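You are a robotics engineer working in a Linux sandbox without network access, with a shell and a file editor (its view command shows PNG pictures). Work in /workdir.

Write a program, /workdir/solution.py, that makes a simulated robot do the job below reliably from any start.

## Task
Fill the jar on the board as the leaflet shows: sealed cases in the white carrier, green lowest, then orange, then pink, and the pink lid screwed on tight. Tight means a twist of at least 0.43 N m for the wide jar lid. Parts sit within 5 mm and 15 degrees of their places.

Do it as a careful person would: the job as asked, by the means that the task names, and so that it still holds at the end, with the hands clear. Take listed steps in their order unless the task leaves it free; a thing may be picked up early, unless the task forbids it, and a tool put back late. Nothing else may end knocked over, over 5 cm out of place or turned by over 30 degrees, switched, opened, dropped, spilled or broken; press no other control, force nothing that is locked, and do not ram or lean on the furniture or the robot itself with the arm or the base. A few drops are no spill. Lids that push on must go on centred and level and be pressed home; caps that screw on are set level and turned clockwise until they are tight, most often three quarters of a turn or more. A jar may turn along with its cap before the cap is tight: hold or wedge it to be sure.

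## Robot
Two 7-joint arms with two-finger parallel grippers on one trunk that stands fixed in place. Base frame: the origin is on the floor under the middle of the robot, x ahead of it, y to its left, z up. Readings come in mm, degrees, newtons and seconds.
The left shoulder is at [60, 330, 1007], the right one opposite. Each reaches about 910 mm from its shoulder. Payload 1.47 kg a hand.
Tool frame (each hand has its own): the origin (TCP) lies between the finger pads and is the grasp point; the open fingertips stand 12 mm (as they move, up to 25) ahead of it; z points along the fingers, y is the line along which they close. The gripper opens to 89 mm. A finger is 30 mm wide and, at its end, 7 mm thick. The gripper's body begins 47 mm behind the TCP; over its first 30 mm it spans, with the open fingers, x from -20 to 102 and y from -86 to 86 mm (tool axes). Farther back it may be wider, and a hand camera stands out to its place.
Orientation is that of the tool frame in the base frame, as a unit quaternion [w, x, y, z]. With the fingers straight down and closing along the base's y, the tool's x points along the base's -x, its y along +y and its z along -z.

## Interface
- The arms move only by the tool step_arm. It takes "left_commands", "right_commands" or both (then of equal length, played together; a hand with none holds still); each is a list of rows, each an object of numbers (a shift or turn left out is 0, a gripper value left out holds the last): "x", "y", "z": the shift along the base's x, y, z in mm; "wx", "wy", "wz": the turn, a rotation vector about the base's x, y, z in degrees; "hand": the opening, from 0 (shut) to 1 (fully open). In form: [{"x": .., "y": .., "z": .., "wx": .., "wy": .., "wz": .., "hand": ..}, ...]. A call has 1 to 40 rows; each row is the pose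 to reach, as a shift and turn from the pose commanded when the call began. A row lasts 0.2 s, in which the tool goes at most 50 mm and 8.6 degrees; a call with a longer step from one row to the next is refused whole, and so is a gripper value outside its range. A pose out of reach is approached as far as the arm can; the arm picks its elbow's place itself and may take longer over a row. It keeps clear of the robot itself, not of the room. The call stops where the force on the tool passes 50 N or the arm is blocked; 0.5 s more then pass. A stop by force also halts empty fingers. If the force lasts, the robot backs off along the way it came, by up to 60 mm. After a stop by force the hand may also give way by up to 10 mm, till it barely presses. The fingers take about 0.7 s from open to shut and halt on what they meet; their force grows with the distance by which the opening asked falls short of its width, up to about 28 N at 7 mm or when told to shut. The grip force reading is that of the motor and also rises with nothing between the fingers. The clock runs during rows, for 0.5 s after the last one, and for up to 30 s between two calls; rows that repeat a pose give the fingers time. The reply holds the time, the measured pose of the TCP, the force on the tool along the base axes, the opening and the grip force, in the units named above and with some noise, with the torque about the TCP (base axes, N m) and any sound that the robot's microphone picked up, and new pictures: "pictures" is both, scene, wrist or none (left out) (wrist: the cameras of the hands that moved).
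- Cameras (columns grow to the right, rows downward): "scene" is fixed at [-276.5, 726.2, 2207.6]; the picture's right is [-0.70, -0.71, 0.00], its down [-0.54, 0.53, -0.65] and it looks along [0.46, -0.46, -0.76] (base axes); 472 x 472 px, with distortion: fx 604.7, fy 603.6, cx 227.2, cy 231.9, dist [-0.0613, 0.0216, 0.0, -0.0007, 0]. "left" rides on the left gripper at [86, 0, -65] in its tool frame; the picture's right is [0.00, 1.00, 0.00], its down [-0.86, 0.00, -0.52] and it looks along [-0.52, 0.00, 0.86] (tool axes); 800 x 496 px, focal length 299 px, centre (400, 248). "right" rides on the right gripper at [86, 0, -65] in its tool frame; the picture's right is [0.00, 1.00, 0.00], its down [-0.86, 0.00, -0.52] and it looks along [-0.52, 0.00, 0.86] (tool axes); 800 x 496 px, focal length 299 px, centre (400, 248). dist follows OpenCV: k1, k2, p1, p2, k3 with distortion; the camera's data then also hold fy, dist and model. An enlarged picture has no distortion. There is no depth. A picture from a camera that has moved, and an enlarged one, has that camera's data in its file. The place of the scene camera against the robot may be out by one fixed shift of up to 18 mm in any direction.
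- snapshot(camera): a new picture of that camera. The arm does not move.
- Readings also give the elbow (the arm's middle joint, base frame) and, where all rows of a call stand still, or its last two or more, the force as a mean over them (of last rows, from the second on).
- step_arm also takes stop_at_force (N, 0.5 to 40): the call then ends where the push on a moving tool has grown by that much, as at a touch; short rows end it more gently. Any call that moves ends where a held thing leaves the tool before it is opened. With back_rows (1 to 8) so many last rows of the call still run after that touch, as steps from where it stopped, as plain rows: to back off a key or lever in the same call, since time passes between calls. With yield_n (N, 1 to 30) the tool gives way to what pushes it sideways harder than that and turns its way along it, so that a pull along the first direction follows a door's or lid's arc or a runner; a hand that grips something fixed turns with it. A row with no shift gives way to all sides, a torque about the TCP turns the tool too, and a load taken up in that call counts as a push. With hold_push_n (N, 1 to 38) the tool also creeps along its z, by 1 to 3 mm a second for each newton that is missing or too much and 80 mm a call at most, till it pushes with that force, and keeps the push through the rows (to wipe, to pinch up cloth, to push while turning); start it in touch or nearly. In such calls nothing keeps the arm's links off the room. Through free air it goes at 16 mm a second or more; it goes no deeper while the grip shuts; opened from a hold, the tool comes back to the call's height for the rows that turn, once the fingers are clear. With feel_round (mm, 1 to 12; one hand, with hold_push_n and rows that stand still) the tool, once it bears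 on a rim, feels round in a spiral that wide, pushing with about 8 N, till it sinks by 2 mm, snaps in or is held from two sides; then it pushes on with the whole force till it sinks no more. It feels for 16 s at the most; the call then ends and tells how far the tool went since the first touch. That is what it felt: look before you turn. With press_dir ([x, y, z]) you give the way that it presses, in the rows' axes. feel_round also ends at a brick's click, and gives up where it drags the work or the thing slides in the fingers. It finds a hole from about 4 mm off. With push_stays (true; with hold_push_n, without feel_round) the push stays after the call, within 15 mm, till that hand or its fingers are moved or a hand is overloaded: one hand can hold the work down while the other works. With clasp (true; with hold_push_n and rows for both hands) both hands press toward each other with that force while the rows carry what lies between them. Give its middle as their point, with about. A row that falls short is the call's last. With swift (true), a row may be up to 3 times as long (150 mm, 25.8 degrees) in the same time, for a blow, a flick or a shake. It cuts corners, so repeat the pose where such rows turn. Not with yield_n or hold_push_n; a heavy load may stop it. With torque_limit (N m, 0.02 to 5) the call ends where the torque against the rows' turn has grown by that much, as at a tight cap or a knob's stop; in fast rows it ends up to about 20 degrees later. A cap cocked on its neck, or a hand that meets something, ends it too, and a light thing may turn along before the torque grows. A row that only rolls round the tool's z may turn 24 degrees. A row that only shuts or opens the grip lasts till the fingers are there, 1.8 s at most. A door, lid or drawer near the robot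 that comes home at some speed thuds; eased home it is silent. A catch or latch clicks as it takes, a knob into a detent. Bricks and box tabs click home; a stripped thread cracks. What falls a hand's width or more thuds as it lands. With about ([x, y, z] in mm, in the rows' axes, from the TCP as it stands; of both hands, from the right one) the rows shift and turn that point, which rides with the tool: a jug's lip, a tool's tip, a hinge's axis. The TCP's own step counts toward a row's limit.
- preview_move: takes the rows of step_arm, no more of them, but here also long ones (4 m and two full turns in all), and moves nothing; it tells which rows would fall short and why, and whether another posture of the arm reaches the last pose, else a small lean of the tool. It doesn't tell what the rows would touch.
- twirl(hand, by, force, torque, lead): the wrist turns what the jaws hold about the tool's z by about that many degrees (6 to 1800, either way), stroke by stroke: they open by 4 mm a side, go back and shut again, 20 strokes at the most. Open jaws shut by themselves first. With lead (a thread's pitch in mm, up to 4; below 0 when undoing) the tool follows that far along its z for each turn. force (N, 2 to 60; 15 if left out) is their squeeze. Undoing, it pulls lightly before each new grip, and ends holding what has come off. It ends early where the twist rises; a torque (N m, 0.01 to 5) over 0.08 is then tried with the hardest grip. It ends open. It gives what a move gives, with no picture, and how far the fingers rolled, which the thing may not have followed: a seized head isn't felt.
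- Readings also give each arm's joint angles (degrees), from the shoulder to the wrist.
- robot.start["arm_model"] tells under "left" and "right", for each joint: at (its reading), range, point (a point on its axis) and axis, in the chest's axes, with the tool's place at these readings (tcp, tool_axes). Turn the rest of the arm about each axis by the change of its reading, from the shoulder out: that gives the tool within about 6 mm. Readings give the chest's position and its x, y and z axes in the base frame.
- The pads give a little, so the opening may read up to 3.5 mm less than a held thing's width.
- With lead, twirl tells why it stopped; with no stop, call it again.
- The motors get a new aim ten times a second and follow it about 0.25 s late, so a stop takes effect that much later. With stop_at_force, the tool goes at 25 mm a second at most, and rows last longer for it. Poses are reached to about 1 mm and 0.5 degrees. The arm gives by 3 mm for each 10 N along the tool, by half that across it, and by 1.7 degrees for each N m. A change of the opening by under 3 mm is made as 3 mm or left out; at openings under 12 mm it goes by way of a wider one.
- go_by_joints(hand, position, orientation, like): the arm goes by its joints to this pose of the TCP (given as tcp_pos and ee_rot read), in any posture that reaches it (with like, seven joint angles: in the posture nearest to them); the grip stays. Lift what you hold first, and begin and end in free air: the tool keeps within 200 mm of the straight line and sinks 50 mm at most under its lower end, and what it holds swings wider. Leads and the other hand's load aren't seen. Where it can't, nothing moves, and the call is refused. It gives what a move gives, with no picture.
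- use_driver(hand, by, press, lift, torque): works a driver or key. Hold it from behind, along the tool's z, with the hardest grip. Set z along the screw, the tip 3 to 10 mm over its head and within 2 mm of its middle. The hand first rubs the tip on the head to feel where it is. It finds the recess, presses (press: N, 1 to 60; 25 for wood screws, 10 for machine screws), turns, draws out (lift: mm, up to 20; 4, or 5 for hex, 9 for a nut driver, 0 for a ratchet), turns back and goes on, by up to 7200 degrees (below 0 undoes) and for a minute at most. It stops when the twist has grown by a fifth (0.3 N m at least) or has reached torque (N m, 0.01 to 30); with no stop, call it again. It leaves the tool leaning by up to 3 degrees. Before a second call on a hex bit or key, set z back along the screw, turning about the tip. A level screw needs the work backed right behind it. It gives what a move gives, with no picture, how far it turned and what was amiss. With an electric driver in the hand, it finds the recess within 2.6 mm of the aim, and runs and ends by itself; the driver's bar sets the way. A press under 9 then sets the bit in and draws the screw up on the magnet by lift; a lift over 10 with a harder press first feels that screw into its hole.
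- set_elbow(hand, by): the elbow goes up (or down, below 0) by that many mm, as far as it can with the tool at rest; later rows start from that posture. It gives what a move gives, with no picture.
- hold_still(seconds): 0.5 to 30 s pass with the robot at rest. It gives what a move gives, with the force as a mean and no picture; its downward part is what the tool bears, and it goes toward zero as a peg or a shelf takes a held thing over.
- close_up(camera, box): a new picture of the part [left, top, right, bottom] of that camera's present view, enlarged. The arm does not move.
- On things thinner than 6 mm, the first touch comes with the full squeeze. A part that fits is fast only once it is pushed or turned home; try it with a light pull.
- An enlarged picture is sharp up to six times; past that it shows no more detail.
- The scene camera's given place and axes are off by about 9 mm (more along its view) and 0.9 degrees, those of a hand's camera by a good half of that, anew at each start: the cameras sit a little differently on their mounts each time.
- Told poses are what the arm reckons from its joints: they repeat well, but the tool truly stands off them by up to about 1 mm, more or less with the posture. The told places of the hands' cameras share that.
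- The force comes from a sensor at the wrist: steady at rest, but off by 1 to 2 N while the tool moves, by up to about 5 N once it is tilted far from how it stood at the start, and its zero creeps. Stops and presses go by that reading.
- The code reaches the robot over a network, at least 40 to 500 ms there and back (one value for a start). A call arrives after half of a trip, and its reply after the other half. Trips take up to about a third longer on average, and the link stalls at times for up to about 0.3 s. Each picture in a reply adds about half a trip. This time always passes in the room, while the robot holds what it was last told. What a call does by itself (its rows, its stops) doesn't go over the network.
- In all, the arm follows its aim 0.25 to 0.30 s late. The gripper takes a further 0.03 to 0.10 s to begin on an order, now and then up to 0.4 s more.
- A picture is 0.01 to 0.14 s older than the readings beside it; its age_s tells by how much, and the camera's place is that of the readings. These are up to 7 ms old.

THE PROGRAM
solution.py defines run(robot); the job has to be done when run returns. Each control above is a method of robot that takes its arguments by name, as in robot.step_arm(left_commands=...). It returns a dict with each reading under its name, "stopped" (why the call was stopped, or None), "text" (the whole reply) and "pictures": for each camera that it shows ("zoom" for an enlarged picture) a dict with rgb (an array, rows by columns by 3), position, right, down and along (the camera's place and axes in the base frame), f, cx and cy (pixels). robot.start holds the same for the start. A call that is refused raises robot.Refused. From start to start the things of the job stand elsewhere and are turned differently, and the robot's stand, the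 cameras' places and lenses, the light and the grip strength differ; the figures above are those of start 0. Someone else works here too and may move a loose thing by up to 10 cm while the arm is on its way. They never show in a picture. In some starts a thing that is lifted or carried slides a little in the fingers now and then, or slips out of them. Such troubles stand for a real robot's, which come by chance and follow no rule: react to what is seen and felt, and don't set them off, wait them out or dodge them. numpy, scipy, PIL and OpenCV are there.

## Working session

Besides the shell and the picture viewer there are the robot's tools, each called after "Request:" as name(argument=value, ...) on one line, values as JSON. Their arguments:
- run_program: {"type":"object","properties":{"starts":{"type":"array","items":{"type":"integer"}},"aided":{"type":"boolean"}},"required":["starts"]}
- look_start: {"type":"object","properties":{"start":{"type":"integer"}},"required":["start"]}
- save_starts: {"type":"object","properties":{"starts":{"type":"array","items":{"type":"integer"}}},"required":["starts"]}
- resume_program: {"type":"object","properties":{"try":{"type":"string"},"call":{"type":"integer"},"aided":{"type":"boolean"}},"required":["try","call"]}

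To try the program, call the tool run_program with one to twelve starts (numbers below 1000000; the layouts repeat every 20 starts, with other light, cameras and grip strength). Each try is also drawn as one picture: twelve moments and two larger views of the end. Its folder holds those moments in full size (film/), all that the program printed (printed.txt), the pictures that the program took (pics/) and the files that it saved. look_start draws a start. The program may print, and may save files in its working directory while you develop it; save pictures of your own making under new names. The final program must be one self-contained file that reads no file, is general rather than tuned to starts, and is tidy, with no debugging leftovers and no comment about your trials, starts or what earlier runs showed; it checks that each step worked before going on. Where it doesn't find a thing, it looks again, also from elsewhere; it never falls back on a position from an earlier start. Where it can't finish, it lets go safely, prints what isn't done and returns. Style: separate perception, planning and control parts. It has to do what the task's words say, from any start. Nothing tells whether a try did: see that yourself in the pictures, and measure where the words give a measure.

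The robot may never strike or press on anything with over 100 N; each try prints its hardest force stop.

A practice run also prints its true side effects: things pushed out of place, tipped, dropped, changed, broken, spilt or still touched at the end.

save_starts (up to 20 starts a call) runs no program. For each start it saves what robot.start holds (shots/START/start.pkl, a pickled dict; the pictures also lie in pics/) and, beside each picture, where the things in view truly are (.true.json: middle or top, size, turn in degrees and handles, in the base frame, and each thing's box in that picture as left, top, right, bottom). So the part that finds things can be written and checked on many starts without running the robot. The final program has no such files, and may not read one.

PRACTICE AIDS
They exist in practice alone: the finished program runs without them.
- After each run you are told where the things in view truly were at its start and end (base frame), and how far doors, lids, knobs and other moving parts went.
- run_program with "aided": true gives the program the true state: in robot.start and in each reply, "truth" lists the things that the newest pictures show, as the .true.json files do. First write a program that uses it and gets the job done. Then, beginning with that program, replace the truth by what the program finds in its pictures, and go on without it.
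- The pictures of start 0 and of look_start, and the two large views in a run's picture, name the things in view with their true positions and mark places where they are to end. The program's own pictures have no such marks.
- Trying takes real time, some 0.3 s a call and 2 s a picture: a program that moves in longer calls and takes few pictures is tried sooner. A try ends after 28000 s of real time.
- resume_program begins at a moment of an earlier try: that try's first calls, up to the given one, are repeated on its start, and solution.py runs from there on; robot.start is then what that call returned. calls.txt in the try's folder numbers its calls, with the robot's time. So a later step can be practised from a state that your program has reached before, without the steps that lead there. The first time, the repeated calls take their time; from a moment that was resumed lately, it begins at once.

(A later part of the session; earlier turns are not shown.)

```bash
cd /workdir; cat src/a_geometry.py src/b_parts.py src/c_core.py
```

```text
"""Fill the jar as the leaflet shows: carrier in, green, orange and pink cases, lid on tight.

Lengths are in mm, angles in degrees, and places in the robot's base frame unless said otherwise.
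The file has five parts: geometry, perception, planning, control and the job itself.
"""
import collections
import copy
import functools
import itertools
import re
from dataclasses import dataclass, field, replace

import cv2
import numpy as np
from scipy import ndimage
from scipy.spatial import ConvexHull
from scipy.spatial.transform import Rotation

# =====================================================================================
# Geometry
# =====================================================================================

UP = np.array([0.0, 0.0, 1.0])


def unit(v):
    v = np.asarray(v, float)
    return v / (np.linalg.norm(v, axis=-1, keepdims=True) + 1e-12)


def wrap(angle, period=360.0):
    return (angle + period / 2) % period - period / 2


def heading(angle):
    """Level unit vector(s) at the given angle(s) from x."""
    a = np.radians(angle)
    return np.stack([np.cos(a), np.sin(a), np.zeros_like(a)], axis=-1)


def bearing(v):
    return float(np.degrees(np.arctan2(v[1], v[0])))


def grid(*axes):
    return np.stack(np.meshgrid(*axes, indexing="ij"), axis=-1).reshape(-1, len(axes))


def span(half, step):
    return np.arange(-round(half / step), round(half / step) + 1) * step


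def turn(rotvec):
    return Rotation.from_rotvec(np.asarray(rotvec, float), degrees=True).as_matrix()


def rotvec(matrix):
    return Rotation.from_matrix(matrix).as_rotvec(degrees=True)


class Pose:
    """A rigid frame: origin `p` and axes as the columns of `R`."""

    def __init__(self, p=(0, 0, 0), R=None):
        self.p = np.array(p, float)
        self.R = np.eye(3) if R is None else np.array(R, float)

    @staticmethod
    def level(p, yaw=0.0):
        return Pose(p, turn([0, 0, yaw]))

    def __mul__(self, other):
        return Pose(self.apply(other.p), self.R @ other.R)

    def inverse(self):
        return Pose(-self.p @ self.R, self.R.T)

    def apply(self, points):
        return np.asarray(points, float) @ self.R.T + self.p

    def local(self, points):
        return (np.asarray(points, float) - self.p) @ self.R

    def shifted(self, shift):
        return Pose(self.p + shift, self.R)

    def at_height(self, z):
        return Pose([self.p[0], self.p[1], z], self.R)

    def stepped(self, step):
        """This frame shifted by step[:3] and turned about its origin by step[3:]."""
        return Pose(self.p + step[:3], turn(step[3:6]) @ self.R)

    def step_to(self, other):
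        return np.r_[other.p - self.p, rotvec(other.R @ self.R.T)]

    def way_to(self, other, count):
        """Evenly spaced frames on the straight way to another, which is the last of them."""
        step = self.step_to(other)
        return [self.stepped(step * (k + 1) / count) for k in range(count)]

    def near(self, other, mm, degrees):
        step = self.step_to(other)
        return np.linalg.norm(step[:3]) <= mm and np.linalg.norm(step[3:]) <= degrees

    def backed(self, distance):
        """This frame drawn back along its own z."""
        return self.shifted(-distance * self.R[:, 2])

    def levelled(self):
        return Pose.level(self.p, self.yaw)

    @property
    def yaw(self):
        """Turn about the vertical that is left when the tilt is taken out."""
        return float(np.degrees(np.arctan2(self.R[1, 0] - self.R[0, 1], self.R[0, 0] + self.R[1, 1])))

    @property
    def tilt(self):
        return float(np.degrees(np.arccos(np.clip(self.R[2, 2], -1, 1))))


class Solid:
    """A convex body, given by its corners."""

    def __init__(self, corners):
        self.corners = np.asarray(corners, float)
        self.hull = ConvexHull(self.corners)
        self.planes = np.unique(self.hull.equations.round(4), axis=0)
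        self.bounds = self.corners.min(0), self.corners.max(0)

    def wires(self, spacing=6.0):
        """Points along the edges and across the faces."""
        pairs = {tuple(sorted(pair)) for face in self.hull.simplices for pair in itertools.combinations(face, 2)}
        points = np.concatenate([np.linspace(a, b, int(np.linalg.norm(b - a) / spacing) + 2)
                                 for a, b in self.corners[np.array(sorted(pairs))]])
        return points[np.unique(np.round(points * 2 / spacing), axis=0, return_index=True)[1]]

    def holds(self, points, margin):
        """Which of the points lie in the body, grown by the margin."""
        inside = np.all((points > self.bounds[0] - margin) & (points < self.bounds[1] + margin), axis=1)
        inside[inside] = (points[inside] @ self.planes[:, :3].T + self.planes[:, 3]).max(1) < margin
        return inside

    def hides(self, points, eye, margin):
        """Whether the body, grown by the margin, lies between each point and the eye."""
        here = points @ self.planes[:, :3].T + self.planes[:, 3] - margin
        there = self.planes[:, :3] @ eye + self.planes[:, 3] - margin
        crossing = here / np.where(here == there, 1e-9, here - there)
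        enter = np.where(here > 0, np.where(there < 0, crossing, 2), 0).max(1)
        leave = np.where((here <= 0) & (there > 0), crossing, 1).min(1)
        return enter < leave


def box(x, y, z):
    return Solid(grid(x, y, z))


def spindle(profile, sides, centre=(0, 0, 0), phase=0.0):
    """A body of rotation about z with the given (radius, height) pairs."""
    ring = heading(phase + np.arange(sides) * 360.0 / sides)
    return Solid(np.concatenate([radius * ring + z * UP + centre for radius, z in profile]))
# ---- The parts and the gripper -------------------------------------------------------

# Board frame: origin on its top under the jar's axis, x across the board away from the robot.
BOARD_X, BOARD_Y, BOARD_THICKNESS = (-195.0, 75.0), (-280.0, 280.0), 11.0
JAR_HEIGHT, JAR_FLOOR, JAR_MOUTH, JAR_RADIUS = 98.0, 4.0, 54.0, 63.0
JAR_BODY = spindle([(JAR_RADIUS, 0), (JAR_RADIUS, 80), (58, JAR_HEIGHT)], 24)
JAR_FOOT = spindle([(60.6, 0), (60.6, JAR_FLOOR)], 8, phase=22.5)
CHOCKS = [Solid(Pose.level([0, 0, 0], angle).apply(grid((57, 67), (-17.5, 17.5), (0, 7))))
          for angle in (45, 135, 225, 315)]
BOARD_SLAB = box(BOARD_X, BOARD_Y, (-BOARD_THICKNESS, 0))
TABLE = box((-600, 600), (-900, 900), (-100, -BOARD_THICKNESS))

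# Carrier frame: origin under the middle of its disc, x through the middle of a bay.
CARRIER_HEIGHT, CARRIER_FLOOR = 89.0, 3.0
BAYS, BAY_ANGLES, BAY_RADIUS = range(3), (0.0, 120.0, 240.0), 27.5
CARRIER_DISC = spindle([(50.5, 0), (50.5, CARRIER_FLOOR)], 60)
CARRIER_POST = spindle([(15.1, CARRIER_FLOOR), (15.1, 57)], 3, phase=60)
CARRIER_KNOB = spindle([(6.4, 57), (8, 87), (6.9, CARRIER_HEIGHT)], 24)
CARRIER_SPACE = spindle([(52, 0), (52, 60)], 16)
CARRIER_PINS = [spindle([(1.85, CARRIER_FLOOR), (1.85, 59), (0.9, 60)], 8,
                        turn([0, 0, angle]) @ [44.3, side * 18.25, 0])
                for angle in BAY_ANGLES for side in (1, -1)]

# Lid frame: origin in the middle of its lower rim.
LID_SKIRT, LID_HEIGHT = 18.0, 42.0
LID_TIGHT, LID_PITCH = 0.43, 3.5  # N m, and mm a turn
LID_LOOSE, LID_HOME = 88.8, 85.2  # height of its rim over the board when set on the jar, and when tight
LID_CAP = spindle([(59.1, 0), (59.35, LID_SKIRT - 1.1), (58.2, LID_SKIRT)], 60)
LID_KNOB = spindle([(13.5, LID_SKIRT), (14, LID_HEIGHT - 3), (11.5, LID_HEIGHT)], 24)

# Case frame: origin in its middle, x toward the sealed side, z through the sealed top.
CASE_WIDTH, CASE_HEIGHT = 34.7, 18.2
LAYERS = ("green", "orange", "pink")


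def rounded_box(half_width, half_height, corner, edge, corner_step=18, edge_step=30):
    corners = []
    for quarter, swing, rise, side in itertools.product(range(4), range(0, 91, corner_step), range(0, 91, edge_step),
                                                        (1, -1)):
        middle = (half_width - corner) * np.sqrt(2) * heading(45 + 90 * quarter)
        radius = corner - edge + edge * np.cos(np.radians(rise))
        height = half_height - edge + edge * np.sin(np.radians(rise))
        corners.append(middle + radius * heading(90 * quarter + swing) + side * height * UP)
    return Solid(corners)


CASE_BODY = rounded_box(CASE_WIDTH / 2, CASE_HEIGHT / 2, 7.3, 3.0)
CASE_BLOCK = rounded_box(CASE_WIDTH / 2, CASE_HEIGHT / 2, 7.3, 3.0, 45, 90)  # coarser, for a case that is in the way


@dataclass(eq=False)
class Part:
    """What the hand has to know of a kind of part."""
    solids: list
    middle: float   # height of its middle in its own frame
    radius: float   # of a ball about that middle that holds all of it
    width: float    # between the fingers that hold it
    opening: float  # of the fingers on their way to it

    def __post_init__(self):
        self.wires = np.concatenate([solid.wires() for solid in self.solids])
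        self.footprint = np.linalg.norm(self.wires[:, :2], axis=1).max()


CASE = Part([CASE_BODY], 0.0, 26.0, CASE_WIDTH, 45.0)
CARRIER = Part([CARRIER_DISC, CARRIER_POST, CARRIER_KNOB] + CARRIER_PINS, 35.0, 62.0, 15.7, 34.0)
LID = Part([LID_CAP, LID_KNOB], 14.0, 62.0, 27.5, 46.0)
PARTS = {"carrier": CARRIER, "lid": LID, **dict.fromkeys(LAYERS, CASE)}

# The leaflet shows the carrier with one bay toward the robot.
CARRIER_SEATS = [Pose.level([0, 0, JAR_FLOOR], 180.0 + angle) for angle in BAY_ANGLES]


def case_seat(layer, bay):
    """The place of a case in the carrier's frame, with its seal outward."""
    angle = BAY_ANGLES[bay]
    return Pose.level(BAY_RADIUS * heading(angle) + (CARRIER_FLOOR + (layer + 0.5) * CASE_HEIGHT) * UP, angle)


# Tool frame: origin between the pads, x toward the camera, z along the fingers.
FULL_OPENING = 88.8
DOWN = turn([0, 180, 0])
HAND_BODY = [box((-22, 22), (-52, 52), (-80, -47)), box((-60, 45), (-52, 52), (-250, -80)),
             box((72, 106), (-22, 22), (-100, -58)), box((20, 100), (-12, 12), (-125, -75))]


def fingertip(opening):
    """How far the fingertips stand ahead of the TCP."""
    return 25.0 - (opening / 2 - 10.0) ** 2 / 89.0


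def finger_solids(opening):
    """Pad, back plate and links of both fingers."""
    inner, tip = opening / 2, fingertip(opening)
    pad = grid((-15.2, 15.2), (inner, inner + 7), (tip - 40, tip))
    plate = grid((-8, 8), (inner, inner + 14), (tip - 42, tip - 11))
    links = np.r_[grid((-8, 8), (inner, inner + 15.5), [tip - 41]), grid((-8, 8), (10, 59 + opening / 3), (-47, -77))]
    return [Solid(corners * [1, side, 1]) for side in (1, -1) for corners in (pad, plate, links)]
# =====================================================================================
# Perception: pictures and the fitting of outlines
# =====================================================================================


class View:
    """A picture and the pose of the camera that took it (x right, y down, z ahead)."""

    def __init__(self, picture, camera, screens=(), board_chroma=(0.25, -0.32)):
        self.camera = camera
        self.screens = list(screens)  # (solid, pose) of what is in the way
        self.board_chroma = np.array(board_chroma)
        self.f = float(picture["f"])
        self.centre = np.array([picture["cx"], picture["cy"]], float) - 0.5
        self.rgb = np.asarray(picture["rgb"], np.float32)
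        self.size = np.array(self.rgb.shape[1::-1])
        self.smooth = cv2.GaussianBlur(self.rgb, (0, 0), 0.8) + np.float32(0.04 * np.percentile(self.rgb[::4, ::4], 90) + 1)
        self.log = np.log(self.smooth)

    def within(self, frame):
        """The same view, with all places counted in another frame."""
        view, back = copy.copy(self), frame.inverse()
        view.camera = back * self.camera
        view.screens = [(solid, back * where) for solid, where in self.screens]
        return view

    def behind(self, screens):
        """The same view, with more things that may be in the way."""
        view = copy.copy(self)
        view.screens = self.screens + list(screens)
        return view

    def project(self, points):
        q = self.camera.local(points)
        return self.centre + self.f * q[..., :2] / np.maximum(q[..., 2:], 1e-3)

    def rays(self, pixels):
        q = (np.asarray(pixels, float) - self.centre) / self.f
        return np.concatenate([q, np.ones_like(q[..., :1])], axis=-1) @ self.camera.R.T

    def on_level(self, pixels, z):
        """Where the rays through these pixels meet the height z."""
        rays = self.rays(pixels)
        return self.camera.p + rays * (z - self.camera.p[2]) / np.minimum(rays[..., 2:], -1e-3)

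    def scale(self, point):
        """Pixels per mm at a point."""
        return self.f / max(self.camera.local(point)[2], 1.0)

    def shows(self, pixels, margin=2):
        return np.all((pixels >= margin) & (pixels <= self.size - 1 - margin), axis=-1)

    def sees(self, points):
        """Which points have nothing between them and the camera."""
        seen = np.ones(len(points), bool)
        for solid, where in self.screens:
            seen &= ~solid.hides(where.local(points), where.local(self.camera.p), 1.0)
        return seen


def sample(image, pixels):
    """Bilinear samples of an image at an array of pixel places (..., 2)."""
    pixels = np.asarray(pixels, np.float32)
    flat = pixels.reshape(-1, 2)
    padded = np.zeros((-(-len(flat) // 512) * 512, 2), np.float32)
    padded[:len(flat)] = flat
    values = cv2.remap(image, padded.reshape(-1, 512, 2), None, cv2.INTER_LINEAR,
                       borderMode=cv2.BORDER_REPLICATE)
    return values.reshape(len(padded), -1)[:len(flat)].reshape(pixels.shape[:-1] + image.shape[2:])


@dataclass
class Outline:
    """Points on the edges of a thing, in its own frame."""
    points: np.ndarray
    tangents: np.ndarray
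    outward: np.ndarray   # any direction that leads from the thing across the edge
    contrast: np.ndarray  # expected change of log colour on the way out; zero if unknown

    def __getitem__(self, keep):
        return Outline(self.points[keep], self.tangents[keep], self.outward[keep], self.contrast[keep])

    def __add__(self, other):
        return Outline(*(np.concatenate([a, b]) for a, b in zip(vars(self).values(), vars(other).values())))

    def __len__(self):
        return len(self.points)


GAMMA = 2.2  # a lens blurs light, not pixel values
BRIGHTER = np.ones(3) / np.sqrt(3)
ANY = np.zeros(3)


def line(start, end, count, outward, contrast=ANY):
    points = np.linspace(np.array(start, float), np.array(end, float), count)
    same = np.ones((count, 1))
    return Outline(points, same * unit(points[-1] - points[0]), same * outward, same * contrast)


def circle(radius, z, count, contrast=ANY):
    angles = np.arange(count) * 360.0 / count
    return Outline(radius * heading(angles) + z * UP, heading(angles + 90), heading(angles),
                   np.ones((count, 1)) * contrast)


def joined(outlines):
    outlines = list(outlines)
    return sum(outlines[1:], outlines[0])


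def project_outline(view, pose, outline):
    """Pixel places of an outline and its outward normals in the picture."""
    pixels = view.project(pose.apply(outline.points))
    along = unit(view.project(pose.apply(outline.points + 0.05 * outline.tangents)) - pixels)
    normals = np.stack([along[:, 1], -along[:, 0]], axis=1)
    out = view.project(pose.apply(outline.points + 0.05 * outline.outward)) - pixels
    return pixels, normals * np.where((normals * out).sum(1) < 0, -1, 1)[:, None]


def find_edges(view, pixels, normals, contrast, reach, width):
    """For each point the offset (px) along its normal to the best edge, and that edge's strength."""
    spacing = max(0.5, reach / 16)
    offsets = span(reach + 6 * spacing, spacing)
    sideways = np.linspace(-width, width, 5)[:, None, None, None] * (normals[:, ::-1] * [1, -1])[:, None]
    places = pixels[:, None] + offsets[:, None] * normals[:, None] + sideways
    profiles = sample(view.smooth, places).mean(0) ** GAMMA
    slopes = ndimage.gaussian_filter1d(profiles, 1.4, axis=1, order=1, mode="nearest") * 3.5 / GAMMA
    slopes = (slopes / ndimage.gaussian_filter1d(profiles, 6.0 / spacing, axis=1, mode="nearest"))[:, 5:-5]
    offsets = offsets[5:-5]
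    known = contrast.any(1)[:, None]
    strength = np.where(known, (slopes * contrast[:, None]).sum(2), np.linalg.norm(slopes, axis=2))
    peaks = (strength[:, 1:-1] >= strength[:, :-2]) & (strength[:, 1:-1] >= strength[:, 2:])
    nearness = np.exp(-0.8 * (offsets[1:-1] / reach) ** 2)
    best = np.argmax(np.where(peaks, strength[:, 1:-1] * nearness, -1), axis=1) + 1
    rows = np.arange(len(best))
    before, at, after = (strength[rows, best + k] for k in (-1, 0, 1))
    vertex = np.clip(0.5 * (after - before) / (2 * at - before - after + 1e-9), -0.5, 0.5)
    return offsets[best] + vertex * spacing, np.where(peaks[rows, best - 1], np.maximum(at, 0), 0)


@dataclass
class Fit:
    pose: Pose
    support: float  # share of the outline that lies on an edge of the picture


def fit_outline(views, outline_of, pose, freedom, reaches, faint=0.08, tolerance=0.4):
    """Move a pose till the thing's outline lies on the edges of the pictures.

    outline_of(view, pose) gives the outline that a view should show. `freedom` holds the spread
    allowed for the shift and the turn about the first pose, `reaches` how far (mm) edges are sought
    in each round, and `faint` the strength below which an edge counts less.
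    """
    first, support = pose, 0.0
    stiffness = np.r_[1 / np.maximum(np.array(freedom, float), 1e-3), 1 / 0.15] ** 2
    for reach in reaches:
        rows, misses, weights = [], [], []
        for view in views:
            outline = outline_of(view, pose)
            pixels, normals = project_outline(view, pose, outline)
            seen = view.shows(pixels, 3)
            if not seen.any():
                continue
            outline, pixels, normals = outline[seen], pixels[seen], normals[seen]
            scale = view.scale(pose.apply(outline.points.mean(0)))
            offsets, strength = find_edges(view, pixels, normals, outline.contrast,
                                           max(reach * scale, 1.5), max(0.6 * scale, 1.0))
            columns = [((view.project(pose.stepped(step).apply(outline.points)) - pixels) * normals).sum(1)
                       for step in 0.01 * np.eye(6)]
            # The last column lets the whole outline swell a little, as blur makes it do.
            rows.append(np.c_[np.array(columns).T / (0.01 * scale), np.ones(len(pixels))])
            misses.append(offsets / scale)
            weights.append(strength ** 2 / (strength ** 2 + faint ** 2))
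        if not rows:
            return Fit(pose, 0.0)
        rows, misses, weights = map(np.concatenate, (rows, misses, weights))
        strayed, step = np.r_[first.step_to(pose), 0], np.zeros(7)
        for width in (reach, reach / 2, reach / 3, reach / 4, reach / 4):
            width = max(width, tolerance / 2)
            w = weights / (1 + ((misses - rows @ step) / width) ** 2) ** 2 / (2 * width) ** 2
            step = np.linalg.solve(rows.T @ (rows * w[:, None]) + np.diag(stiffness),
                                   rows.T @ (w * misses) - stiffness * strayed)
        pose = pose.stepped(step)
        support = float(np.mean(weights * np.exp(-0.5 * ((misses - rows @ step) / tolerance) ** 2)))
    return Fit(pose, support)
```

```bash
cd /workdir; cat src/d_calib.py src/e_models.py src/f_find.py
```

```text
# =====================================================================================
# Perception: where a hand's camera truly sits
# =====================================================================================

NOMINAL_MOUNT = Pose([86.3, 0.0, -64.8], turn([0, -31.15, 0]) @ turn([0, 0, 90]))

# Edges of a fully open finger as its camera sees them, in the tool frame: ends, points, way out.
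FINGER_EDGES = (
    ((8.0, 44.7, 11.3), (-11.0, 44.7, 11.3), 12, (0, -1, 0.3)),
    ((-15.0, 44.53, 6.0), (-15.0, 44.52, -22.0), 16, (-0.3, -1, 0)),
    ((15.15, 51.85, 9.0), (15.15, 51.88, 1.6), 8, (0.3, 1, 0)),
    ((7.65, 58.4, -1.0), (7.65, 58.49, -17.5), 12, (0.3, 1, 0)),
    ((14.45, 48.0, 11.12), (14.45, 50.8, 11.12), 4, (1, 0, 1)),
)


def measure_mount(pictures):
    """The camera's pose in the tool frame, from the outline of the open fingers in its pictures."""
    views = [View(picture, NOMINAL_MOUNT) for picture in pictures]
    outline = joined(line(np.multiply(a, mirror), np.multiply(b, mirror), count, np.multiply(out, mirror), BRIGHTER)
                     for mirror in ((1, 1, 1), (1, -1, 1)) for a, b, count, out in FINGER_EDGES)
    normals = project_outline(views[0], Pose(), outline)[1]
    shift = np.zeros(3)
    for across, along, step, gap in ((18, 40, 1.5, 4), (2, 3, 0.5, 2)):
        shifts = shift + grid(span(across, step), span(across, step), span(along, 1.5 * step)) @ NOMINAL_MOUNT.R.T
        pixels = views[0].project(outline.points + shifts[:, None])
        score = 0
        for view in views:
            grey = cv2.GaussianBlur(view.log.mean(2), (0, 0), 1.0)
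            rise = sample(grey, pixels + gap * normals) - sample(grey, pixels - gap * normals)
            score = score + np.clip(rise, -0.7, 0.7).mean(1)
        shift = shifts[np.argmax(score)]
    fit = fit_outline(views, lambda view, pose: outline, Pose(shift), [6, 6, 8, 1.2, 1.2, 1.2],
                      [1.5, 1.0, 0.7, 0.5], faint=0.15, tolerance=0.2)
    return Fit(fit.pose.inverse() * NOMINAL_MOUNT, fit.support)
# =====================================================================================
# Perception: how the parts look
# =====================================================================================

# Colour as (log red/green, log blue/green), less that of the board in the same light.
CHROMA = {"green": (-1.1, -0.3), "orange": (0.52, -0.72), "pink": (0.68, 0.6),
          "lid": (0.12, 0.35), "white": (-0.17, 0.27)}
TO_CHROMA = np.array([[1.0, -1.0, 0.0], [0.0, -1.0, 1.0]])


def away_from(colour):
    """The change of log colour at the edge of a thing of this colour, whatever the shade."""
    return -unit(np.array(CHROMA[colour]) @ TO_CHROMA)


def silhouette(solid, view, pose, spacing, contrast):
    pixels = view.project(pose.apply(solid.corners))
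    ring = cv2.convexHull(pixels.astype(np.float32), returnPoints=False)[:, 0]
    ring = np.r_[ring, ring[:1]]
    run = np.r_[0, np.cumsum(np.linalg.norm(np.diff(pixels[ring], axis=0), axis=1))]
    middle = solid.corners.mean(0)
    count = int(np.clip(run[-1] / (spacing * view.scale(pose.apply(middle))), 4, 200))
    at = (np.arange(count) + 0.5) * run[-1] / count
    k = np.clip(np.searchsorted(run, at) - 1, 0, len(ring) - 2)
    a, b = solid.corners[ring[k]], solid.corners[ring[k + 1]]
    points = a + (b - a) * ((at - run[k]) / (run[k + 1] - run[k] + 1e-9))[:, None]
    return Outline(points, unit(b - a), unit(points - middle), np.ones((count, 1)) * contrast)


def polygon(corners, count, contrast=ANY):
    """The sides of a flat polygon, short of its corners."""
    corners = np.asarray(corners, float)
    return joined(line(a + 0.15 * (b - a), b - 0.15 * (b - a), count, unit((a + b) / 2 - corners.mean(0)), contrast)
                  for a, b in zip(corners, np.roll(corners, 1, axis=0)))


# How far (mm) edges are sought, round by round, when a pose is known well, fairly and roughly.
CLOSE_REACHES = (2.5, 1.8, 1.2, 0.8)
FAIR_REACHES, WIDE_REACHES = (4, *CLOSE_REACHES), (6, 4, *CLOSE_REACHES)


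@dataclass
class Model:
    """The look of a part: (solid, spacing, contrast) bodies and (outline, facing) marks on them."""
    bodies: list
    marks: list = field(default_factory=list)
    faint: float = 0.04
    load: list = field(default_factory=list)  # poses of the cases that it carries

    def fit(self, views, pose, freedom, reaches=CLOSE_REACHES):
        blur = 1.0 / views[0].scale(pose.p)
        return fit_outline(views, self.outline, pose, freedom, reaches, self.faint, max(0.4, 0.65 * blur))

    def outline(self, view, pose):
        """The edges that the view should show."""
        eye = pose.local(view.camera.p)
        pieces = [silhouette(solid, view, pose, spacing, contrast) for solid, spacing, contrast in self.bodies]
        pieces += [mark[(unit(eye - mark.points) * facing).sum(1) > 0.25] for mark, facing in self.marks]
        outline = joined(pieces)
        if len(self.bodies) > 1:
            for solid, _, _ in self.bodies:
                outline = outline[~solid.hides(outline.points, eye, -0.3)]
        return outline[view.behind((CASE_BLOCK, pose * case) for case in self.load).sees(pose.apply(outline.points))]


SEAL_TOP = np.array([[5.9, -5.1, 9.1], [15.5, -5.1, 9.1], [15.5, 5.1, 9.1], [5.9, 5.1, 9.1]])
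SEAL_SIDE = np.array([[17.2, -5.1, -5.8], [17.2, -5.1, 6.7], [17.2, 5.1, 6.7], [17.2, 5.1, -5.8]])


def case_model(colour):
    off_seal = unit(-away_from(colour) - 0.6 * BRIGHTER)
    return Model([(CASE_BODY, 2.0, away_from(colour))],
                 [(polygon(SEAL_TOP, 5, off_seal), UP), (polygon(SEAL_SIDE, 3, off_seal), heading(0))], faint=0.06)


OFF_WHITE = unit(away_from("white") - 0.35 * BRIGHTER)
CARRIER_MODEL = Model(
    [(CARRIER_DISC, 5.0, OFF_WHITE), (CARRIER_POST, 4.0, ANY), (CARRIER_KNOB, 2.0, ANY)]
    + [(pin, 4.0, OFF_WHITE) for pin in CARRIER_PINS],
    [(polygon(CARRIER_POST.corners[3:], 5), UP)], faint=0.025)
LID_MODEL = Model([(LID_CAP, 4.0, away_from("lid"))])
MODELS = {"carrier": CARRIER_MODEL, "lid": LID_MODEL, **{colour: case_model(colour) for colour in LAYERS}}

BOARD_EDGES = polygon([[BOARD_X[i], BOARD_Y[j], 0] for i, j in ((0, 0), (1, 0), (1, 1), (0, 1))], 24,
                      unit([0.4, 0.4, -0.8]))
JAR_MODEL = Model([(JAR_FOOT, 5.0, away_from("white"))] + [(chock, 3.0, BRIGHTER) for chock in CHOCKS])


def jar_outline(view, pose):
    """Foot, chocks and those stretches of the rim that the thread does not cross."""
    eye = unit(pose.local(view.camera.p)[:2])
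    outer = circle(JAR_MOUTH + 2, JAR_HEIGHT, 90, away_from("white"))
    inner = circle(JAR_MOUTH, JAR_HEIGHT, 90, -away_from("white"))
    rim = outer[outer.outward[:, :2] @ eye < -0.1] + inner[inner.outward[:, :2] @ eye > 0.7]
    return Model(JAR_MODEL.bodies, [(rim, UP)]).outline(view, pose)
# =====================================================================================
# Perception: finding the parts
# =====================================================================================


def disk(radius):
    return cv2.getStructuringElement(cv2.MORPH_ELLIPSE, (2 * round(radius) + 1,) * 2)


def shadow(view, solids, border):
    """A mask of the pixels that placed solids cover, with a border of so many pixels."""
    mask = np.zeros(view.rgb.shape[:2], np.uint8)
    for solid, where in solids:
        pixels = view.project(where.apply(solid.corners))
        cv2.fillConvexPoly(mask, cv2.convexHull(np.clip(pixels, -1e4, 1e4).astype(np.int32)), 1)
    return cv2.dilate(mask, disk(border))


def hidden(view, points):
    """Which points lie outside the picture or behind the hand."""
    pixels = view.project(points)
    return ~view.shows(pixels) | (sample(shadow(view, view.screens, 2), pixels) > 0)


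def sweep(views, outline, z, xs, ys):
    """How well a flat outline at height z matches the pictures at each place of a grid."""
    step = xs[1] - xs[0]
    cells = np.round(outline.points[:, :2] / step).astype(int)
    pad = np.abs(cells).max(0)
    gx, gy = (np.arange(-p, len(a) + p) * step + a[0] for a, p in zip((xs, ys), pad))
    plane = grid(gx, gy, [z]).reshape(len(gx), len(gy), 3)
    normals = outline.tangents[:, 1::-1] * [1, -1]
    normals = normals * np.sign((normals * outline.outward[:, :2]).sum(1))[:, None]
    score = np.zeros((len(xs), len(ys)), np.float32)
    for view in views:
        top = cv2.GaussianBlur(sample(view.log, view.project(plane)), (0, 0), 0.8)
        seen = ndimage.binary_erosion(~hidden(view, plane), iterations=2)
        slopes = np.concatenate(np.gradient(top, axis=(0, 1)), axis=2) * seen[..., None]
        for (i, j), normal, contrast in zip(cells + pad, normals, outline.contrast):
            direction = np.outer(normal, contrast).ravel().astype(np.float32)
            score += np.tanh(slopes[i:i + len(xs), j:j + len(ys)] @ direction / 0.025)
    return score / (len(cells) * len(views))


def peaks(score, xs, ys, count, apart):
    size = int(apart / (xs[1] - xs[0]))
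    spots = np.argwhere(score == ndimage.maximum_filter(score, size))
    spots = sorted(spots, key=lambda ij: -score[tuple(ij)])[:count]
    return [(score[i, j], xs[i], ys[j]) for i, j in spots]


def find_board(views, heights=np.arange(737.0, 790.0, 8.0)):
    """The board's frame, from its edges, the chocks and the jar's foot."""
    chocks = joined(polygon(chock.corners[[1, 3, 7, 5]], 3, BRIGHTER) for chock in CHOCKS)
    pattern = BOARD_EDGES + chocks + polygon(JAR_FOOT.corners[8:], 3, away_from("white"))
    xs, ys = np.arange(300.0, 850.0, 4.0), np.arange(-300.0, 300.0, 4.0)
    _, x, y, z = max(peaks(sweep(views, pattern, z, xs, ys), xs, ys, 1, 40)[0] + (z,) for z in heights)
    return fit_outline(views, lambda view, pose: BOARD_EDGES + JAR_MODEL.outline(view, pose),
                       Pose([x, y, z]), [10, 10, 10, 0, 0, 3], [8, 6, 4, 3, 2], tolerance=1.2)


def fit_jar(views, pose, freedom=(3, 3, 2, 0, 0, 1)):
    return fit_outline(views, jar_outline, pose, freedom, [3, 2, 1.2, 0.8], faint=0.03, tolerance=0.5)


def chroma(view):
    return view.log @ TO_CHROMA.T.astype(np.float32) - view.board_chroma.astype(np.float32)


def board_chroma(view, board):
    """The colour of the bare board as this camera sees it."""
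    points = board.apply(grid(np.arange(*BOARD_X, 6.0), np.arange(*BOARD_Y, 6.0), [0]))
    return np.median(sample(view.log, view.project(points[~hidden(view, points)])), axis=0) @ TO_CHROMA.T


def colour_mask(view, colour):
    u, v = np.moveaxis(cv2.GaussianBlur(chroma(view), (0, 0), 0.7), 2, 0)
    tint = u + 0.4 * v  # the same in warm and in cool light
    return {"green": tint < -0.5,
            "orange": (u > 0.27) & (v < 0.1 - 0.6 * u) & (u > -0.4 * v),
            "pink": (tint > 0.5) & (v > 0.15),
            "lid": (tint > 0.13) & (tint < 0.45) & (v > 0.1 + 0.3 * u)}[colour]


def blobs(view, colour, z, areas):
    """Convex hulls of the patches of a colour whose size (mm², at height z) lies within `areas`."""
    size = max(1, int(1.5 * view.scale(view.on_level(view.size / 2, z)))) | 1
    mask = cv2.morphologyEx(colour_mask(view, colour).astype(np.uint8), cv2.MORPH_OPEN, np.ones((size, size)))
    mask = cv2.morphologyEx(mask, cv2.MORPH_CLOSE, np.ones((size + 2, size + 2)))
    found = []
    for contour in cv2.findContours(mask, cv2.RETR_EXTERNAL, cv2.CHAIN_APPROX_SIMPLE)[0]:
        hull = cv2.convexHull(contour)[:, 0].astype(float)
        middle = view.on_level((hull.min(0) + hull.max(0)) / 2, z)
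        slant = view.camera.local(middle)[2] / np.linalg.norm(middle - view.camera.p)
        if areas[0] < cv2.contourArea(hull.astype(np.float32)) * slant / view.scale(middle) ** 2 < areas[1]:
            found.append((hull, middle))
    return found


def leanings(tilts):
    """Turns that lean the z axis by each of the tilts, toward all sides."""
    return np.array([turn(tilt * heading(side)) for tilt in tilts
                     for side in np.linspace(0, 360, max(1, round(26 * np.sin(np.radians(tilt)))), endpoint=False)])


CASE_TURNS = np.array([lean @ turn([0, 0, yaw]) for lean in leanings([0, 13, 26, 40, 90, 154, 167, 180])
                       for yaw in range(0, 360, 10)])
LID_TURNS = leanings([0, 6, 12, 18])


def match_hull(view, hull, middle, solid, turns):
    """For each turn of a solid, where it best fills a patch's hull, and by how much (mm) it misses."""
    ray = unit(middle - view.camera.p)
    across = unit(np.cross(view.camera.R[:, 1], ray))
    axes = np.c_[across, np.cross(ray, across), ray]
    ways = heading(np.arange(0, 360, 15.0))[:, :2]
    seen = view.rays(hull) @ axes
    reach = (seen[:, :2] / seen[:, 2:] @ ways.T).max(0) + 0.5 / view.f
    distance = np.linalg.norm(middle - view.camera.p)
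    corners = (solid.corners @ turns.transpose(0, 2, 1) @ axes).astype(np.float32)
    model = (corners[..., :2] / (distance + corners[..., 2:]) @ ways.T.astype(np.float32)).max(1)
    design = np.concatenate([np.broadcast_to(ways, model.shape + (2,)), model[..., None]], axis=2)
    normal = design.transpose(0, 2, 1)
    answer = np.linalg.solve(normal @ design, (normal @ reach)[..., None])
    miss = np.sqrt((((design @ answer)[..., 0] - reach) ** 2).mean(1)) * distance
    answer = answer[..., 0]
    places = view.camera.p + np.c_[answer[:, :2], np.ones(len(turns))] @ axes.T * distance / answer[:, 2:]
    return places, miss


def seal_match(view, colour, places, turns):
    """For each pose of a case: paleness where its seals would be, less that beside them."""
    paleness = np.clip(1 - chroma(view) @ np.float32(CHROMA[colour]) / np.sum(np.square(CHROMA[colour])), 0, 1)
    score = np.zeros(len(turns))
    for corners, facing in ((SEAL_TOP, UP), (SEAL_SIDE, heading(0))):
        middle = corners.mean(0)
        on = middle + 0.6 * (np.r_[corners, [middle]] - middle)
        beside = np.concatenate([middle + 0.3 * (corners - middle) + [0, side, 0] for side in (-8, 8)])
        values = sample(paleness, view.project(places[:, None] + np.r_[on, beside] @ turns.transpose(0, 2, 1)))
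        shown = (unit(view.camera.p - places) * (turns @ facing)).sum(1)
        score += (values[:, :len(on)].mean(1) - values[:, len(on):].mean(1) - 0.25) * np.clip(2 * shown - 0.2, 0, 1)
    return score


def find_cases(view, colour, z, wanted, ledge, turns=CASE_TURNS):
    """The cases of a colour in one picture.

    `wanted` picks the patches by their place, and `ledge` tells where a case has something to lean on.
    """
    tilts = np.degrees(np.arccos(np.clip(turns[:, 2, 2], -1, 1)))
    found = []
    for hull, middle in blobs(view, colour, z, (450, 2300)):
        if not wanted(middle) or not view.shows(hull).all():
            continue
        places, miss = match_hull(view, hull, middle, CASE_BODY, turns)
        cost = miss - 1.5 * seal_match(view, colour, places, turns)
        fits = []
        for low, high in ((-1, 1), (1, 45), (1, 45), (89, 91), (135, 179), (179, 181)):
            costs = np.where((tilts > low) & (tilts < high), cost, np.inf)
            best = np.argmin(costs)
            if np.isfinite(costs[best]):
                sway = 12 if high - low > 2 else 3
                fits.append(MODELS[colour].fit([view], Pose(places[best], turns[best]), (4, 4, 6, sway, sway, 10)))
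                cost[(turns * turns[best]).sum((1, 2)) > 1 + 2 * np.cos(np.radians(12))] = np.inf

        def merit(fit):
            askew = abs(wrap(fit.pose.tilt, 90)) > 8
            return (fit.support + 0.35 * sealed(view, colour, fit.pose) - 0.05 * (fit.pose.tilt > 45)
                    - askew * (0.02 if ledge(fit.pose.p) else 0.15))

        found.append(max(fits, key=merit))
    return found


def sealed(view, colour, pose):
    return seal_match(view, colour, pose.p[None], pose.R[None])[0]


def edge_score(view, outline, pose, reach=1.0):
    """Share of an outline that has an edge of the picture close by."""
    pixels, normals = project_outline(view, pose, outline)
    scale = view.scale(pose.p)
    strength = find_edges(view, pixels, normals, outline.contrast, max(reach * scale, 1.0), max(scale, 1.0))[1]
    return float(np.mean(view.shows(pixels) * strength / (strength + 0.04))) if len(outline) else 0.0


def find_carrier(views, model, z, xs, ys, wanted):
    """The upright carrier, by its disc and then its pins and post."""
    disc = circle(50.5, 0, 48, OFF_WHITE)
    disc_model = Model(model.bodies[:1])
    fits = [Fit(Pose(), 0.0)]
    spots = [(x, y) for _, x, y in peaks(sweep(views, disc, z + 3, xs, ys), xs, ys, 8, 40) if wanted([x, y, z])]
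    for x, y in spots[:3]:
        place = fit_outline(views, disc_model.outline, Pose([x, y, z]), [4, 4, 4, 0, 0, 0], [4, 3, 2],
                            faint=0.04, tolerance=1.0).pose.p
        pose = max((Pose.level(place, yaw) for yaw in range(0, 120, 3)),
                   key=lambda at: sum(edge_score(view, model.outline(view, at), at) for view in views))
        fits.append(model.fit(views, pose, (4, 4, 3, 0, 0, 5)))
    return max(fits, key=lambda fit: fit.support)


def find_lid(view, z, wanted):
    """The lid, lying on or near the height z."""
    fits = [Fit(Pose(), 0.0)]
    for hull, middle in blobs(view, "lid", z + LID_SKIRT, (5000, 18000)):
        if wanted(middle):
            places, miss = match_hull(view, hull, middle - LID_SKIRT * UP, LID_CAP, LID_TURNS)
            best = np.argmin(miss)
            for pose in (Pose(places[best], LID_TURNS[best]), Pose(middle - LID_SKIRT * UP)):
                fits.append(LID_MODEL.fit([view], pose, (10, 10, 8, 6, 6, 0), (8, 5, 3, 2, 1.2, 0.8)))
    return max(fits, key=lambda fit: fit.support)


def find_held(view, model, pose):
    """A thing that had this pose between the fingers and may have slid or swung; all in the tool's frame."""
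    steps = [(0, 0, 0, 0, 0, 0), (0, 0, 7, 0, 0, 0), (0, 0, 3, 0, 12, 0), (0, 0, 3, 0, -12, 0)]
    freedom = (3, 0.03 * pose.p[2], 3, 3, 6, 3)
    fits = [model.fit([view], pose.stepped(np.array(step)), freedom, FAIR_REACHES) for step in steps]
    return max(fits, key=lambda fit: fit.support + 0.1 * (fit is fits[0]))


def find_carrier_in_jar(view, model):
    """The carrier on the jar's floor; the view is one in the board's frame."""
    return max((model.fit([view], CARRIER_SEATS[0] * Pose.level([0, 0, 0], yaw), (4, 4, 0.7, 0, 0, 5), WIDE_REACHES)
                for yaw in range(-60, 60, 10)), key=lambda fit: fit.support)


def find_lid_on_jar(view):
    """The lid on the jar's neck; the view is one in the board's frame."""
    return max((LID_MODEL.fit([view], Pose(LID_LOOSE * UP), (spread, spread, 5, spread + 1, spread + 1, 0), reaches)
                for spread, reaches in ((3, (5, 3, 2, 1.2, 0.8)), (10, (16, 10, 6, 4, 2, 1.2, 0.8)))),
               key=lambda fit: fit.support)


def cover(view, colour, pose):
    """The share of a case's top, if it had this pose, that has the colour in the picture; nan if it is hidden."""
    top = pose.apply(grid(span(12, 2), span(12, 2), [CASE_HEIGHT / 2]))
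    pixels = view.project(top[view.sees(top)])
    return sample(colour_mask(view, colour).astype(np.float32), pixels).mean() if len(pixels) > 15 else np.nan


def find_seated(view, colour, seat):
    """The case on or near a seat of the carrier."""
    starts = [Pose.level([0, 0, 0], yaw) for yaw in span(30, 10)] + [Pose([-1.5, y, 0]) for y in (-5, 5)]
    return max((MODELS[colour].fit([view], seat * start, (3, 3, 1, 3, 3, 6), FAIR_REACHES)
                for start in starts), key=lambda fit: fit.support)


# The space round the carrier as cells, and a case as points that fill it, in every turn that looks different.
CELL = 2.0
CELL_AXES = span(90, CELL), span(90, CELL), np.arange(-25.0, 125.0, CELL)
CASE_FILL = grid(span(16, 8), span(16, 8), span(8, 8))
CASE_FILL = CASE_FILL[CASE_BODY.holds(CASE_FILL, 0)]
STRAY_TURNS = np.array([lean @ turn([0, 0, yaw]) for lean in leanings(range(0, 91, 15)) for yaw in range(0, 90, 15)])


def carve(views, colour, known, radius):
    """The cells that the pictures allow for a case of this colour, and those of them that no known case explains.

    The views are in the carrier's frame, and have the carrier and all known cases as screens.
    """
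    cells = grid(*CELL_AXES)
    shown, odd = [], np.zeros(len(cells), bool)
    for view in views:
        mask, pixels, scale = colour_mask(view, colour).astype(np.uint8), view.project(cells), view.scale(30 * UP)
        shown.append(sample(cv2.morphologyEx(mask, cv2.MORPH_CLOSE, disk(6 * scale)), pixels) > 0)
        odd |= sample(mask & ~shadow(view, [(CASE_BLOCK, pose) for pose in known], 2.5 * scale), pixels) > 0
    free = (np.sum(shown, 0) >= 2) & (cells[:, 2] > 0) & (np.linalg.norm(cells[:, :2], axis=1) < radius)
    for solid, where in views[0].screens:
        free[free] = ~solid.holds(where.local(cells[free]), -1.0)
    for view, coloured in zip(views, shown):
        free[free & ~coloured] = ~view.sees(cells[free & ~coloured])
    shape = [len(axis) for axis in CELL_AXES]
    return free.reshape(shape), (free & odd).reshape(shape)


def find_stray(views, colour, known, radius):
    """A case that lies anyhow on the carrier, short of which of its faces is which; see carve()."""
    free, odd = carve(views, colour, known, radius)
    if odd.sum() * CELL ** 3 < 4500:
        return Fit(Pose(), 0.0)
    depth = ndimage.distance_transform_edt(free) - ndimage.distance_transform_edt(~free)
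    worth = (np.clip(depth, -3, 0.5) + odd).ravel()
    centres = np.flatnonzero((depth > 1.5) & ndimage.binary_dilation(odd, iterations=3))
    centres = centres[np.argsort(-ndimage.uniform_filter(worth.reshape(free.shape), 9).ravel()[centres])[:500]]
    offsets = np.round(CASE_FILL @ STRAY_TURNS.transpose(0, 2, 1) / CELL).astype(int) @ np.array(free.strides)
    scores = np.array([worth.take(centres[:, None] + offset, mode="clip").mean(1) for offset in offsets])
    model = Model(MODELS[colour].bodies, faint=MODELS[colour].faint)
    places = grid(*CELL_AXES)[centres]
    starts = [Pose(places[np.argmax(scores[k])], STRAY_TURNS[k]) for k in np.argsort(-scores.max(1))[:8]]
    for _ in range(3):
        best = max((model.fit(views, start, (3, 3, 3, 9, 9, 9), FAIR_REACHES) for start in starts),
                   key=lambda fit: fit.support)
        starts = [best.pose] + [best.pose * Pose(R=turn(axis)) for axis in 14 * np.r_[np.eye(3), -np.eye(3)]]
    return best
```

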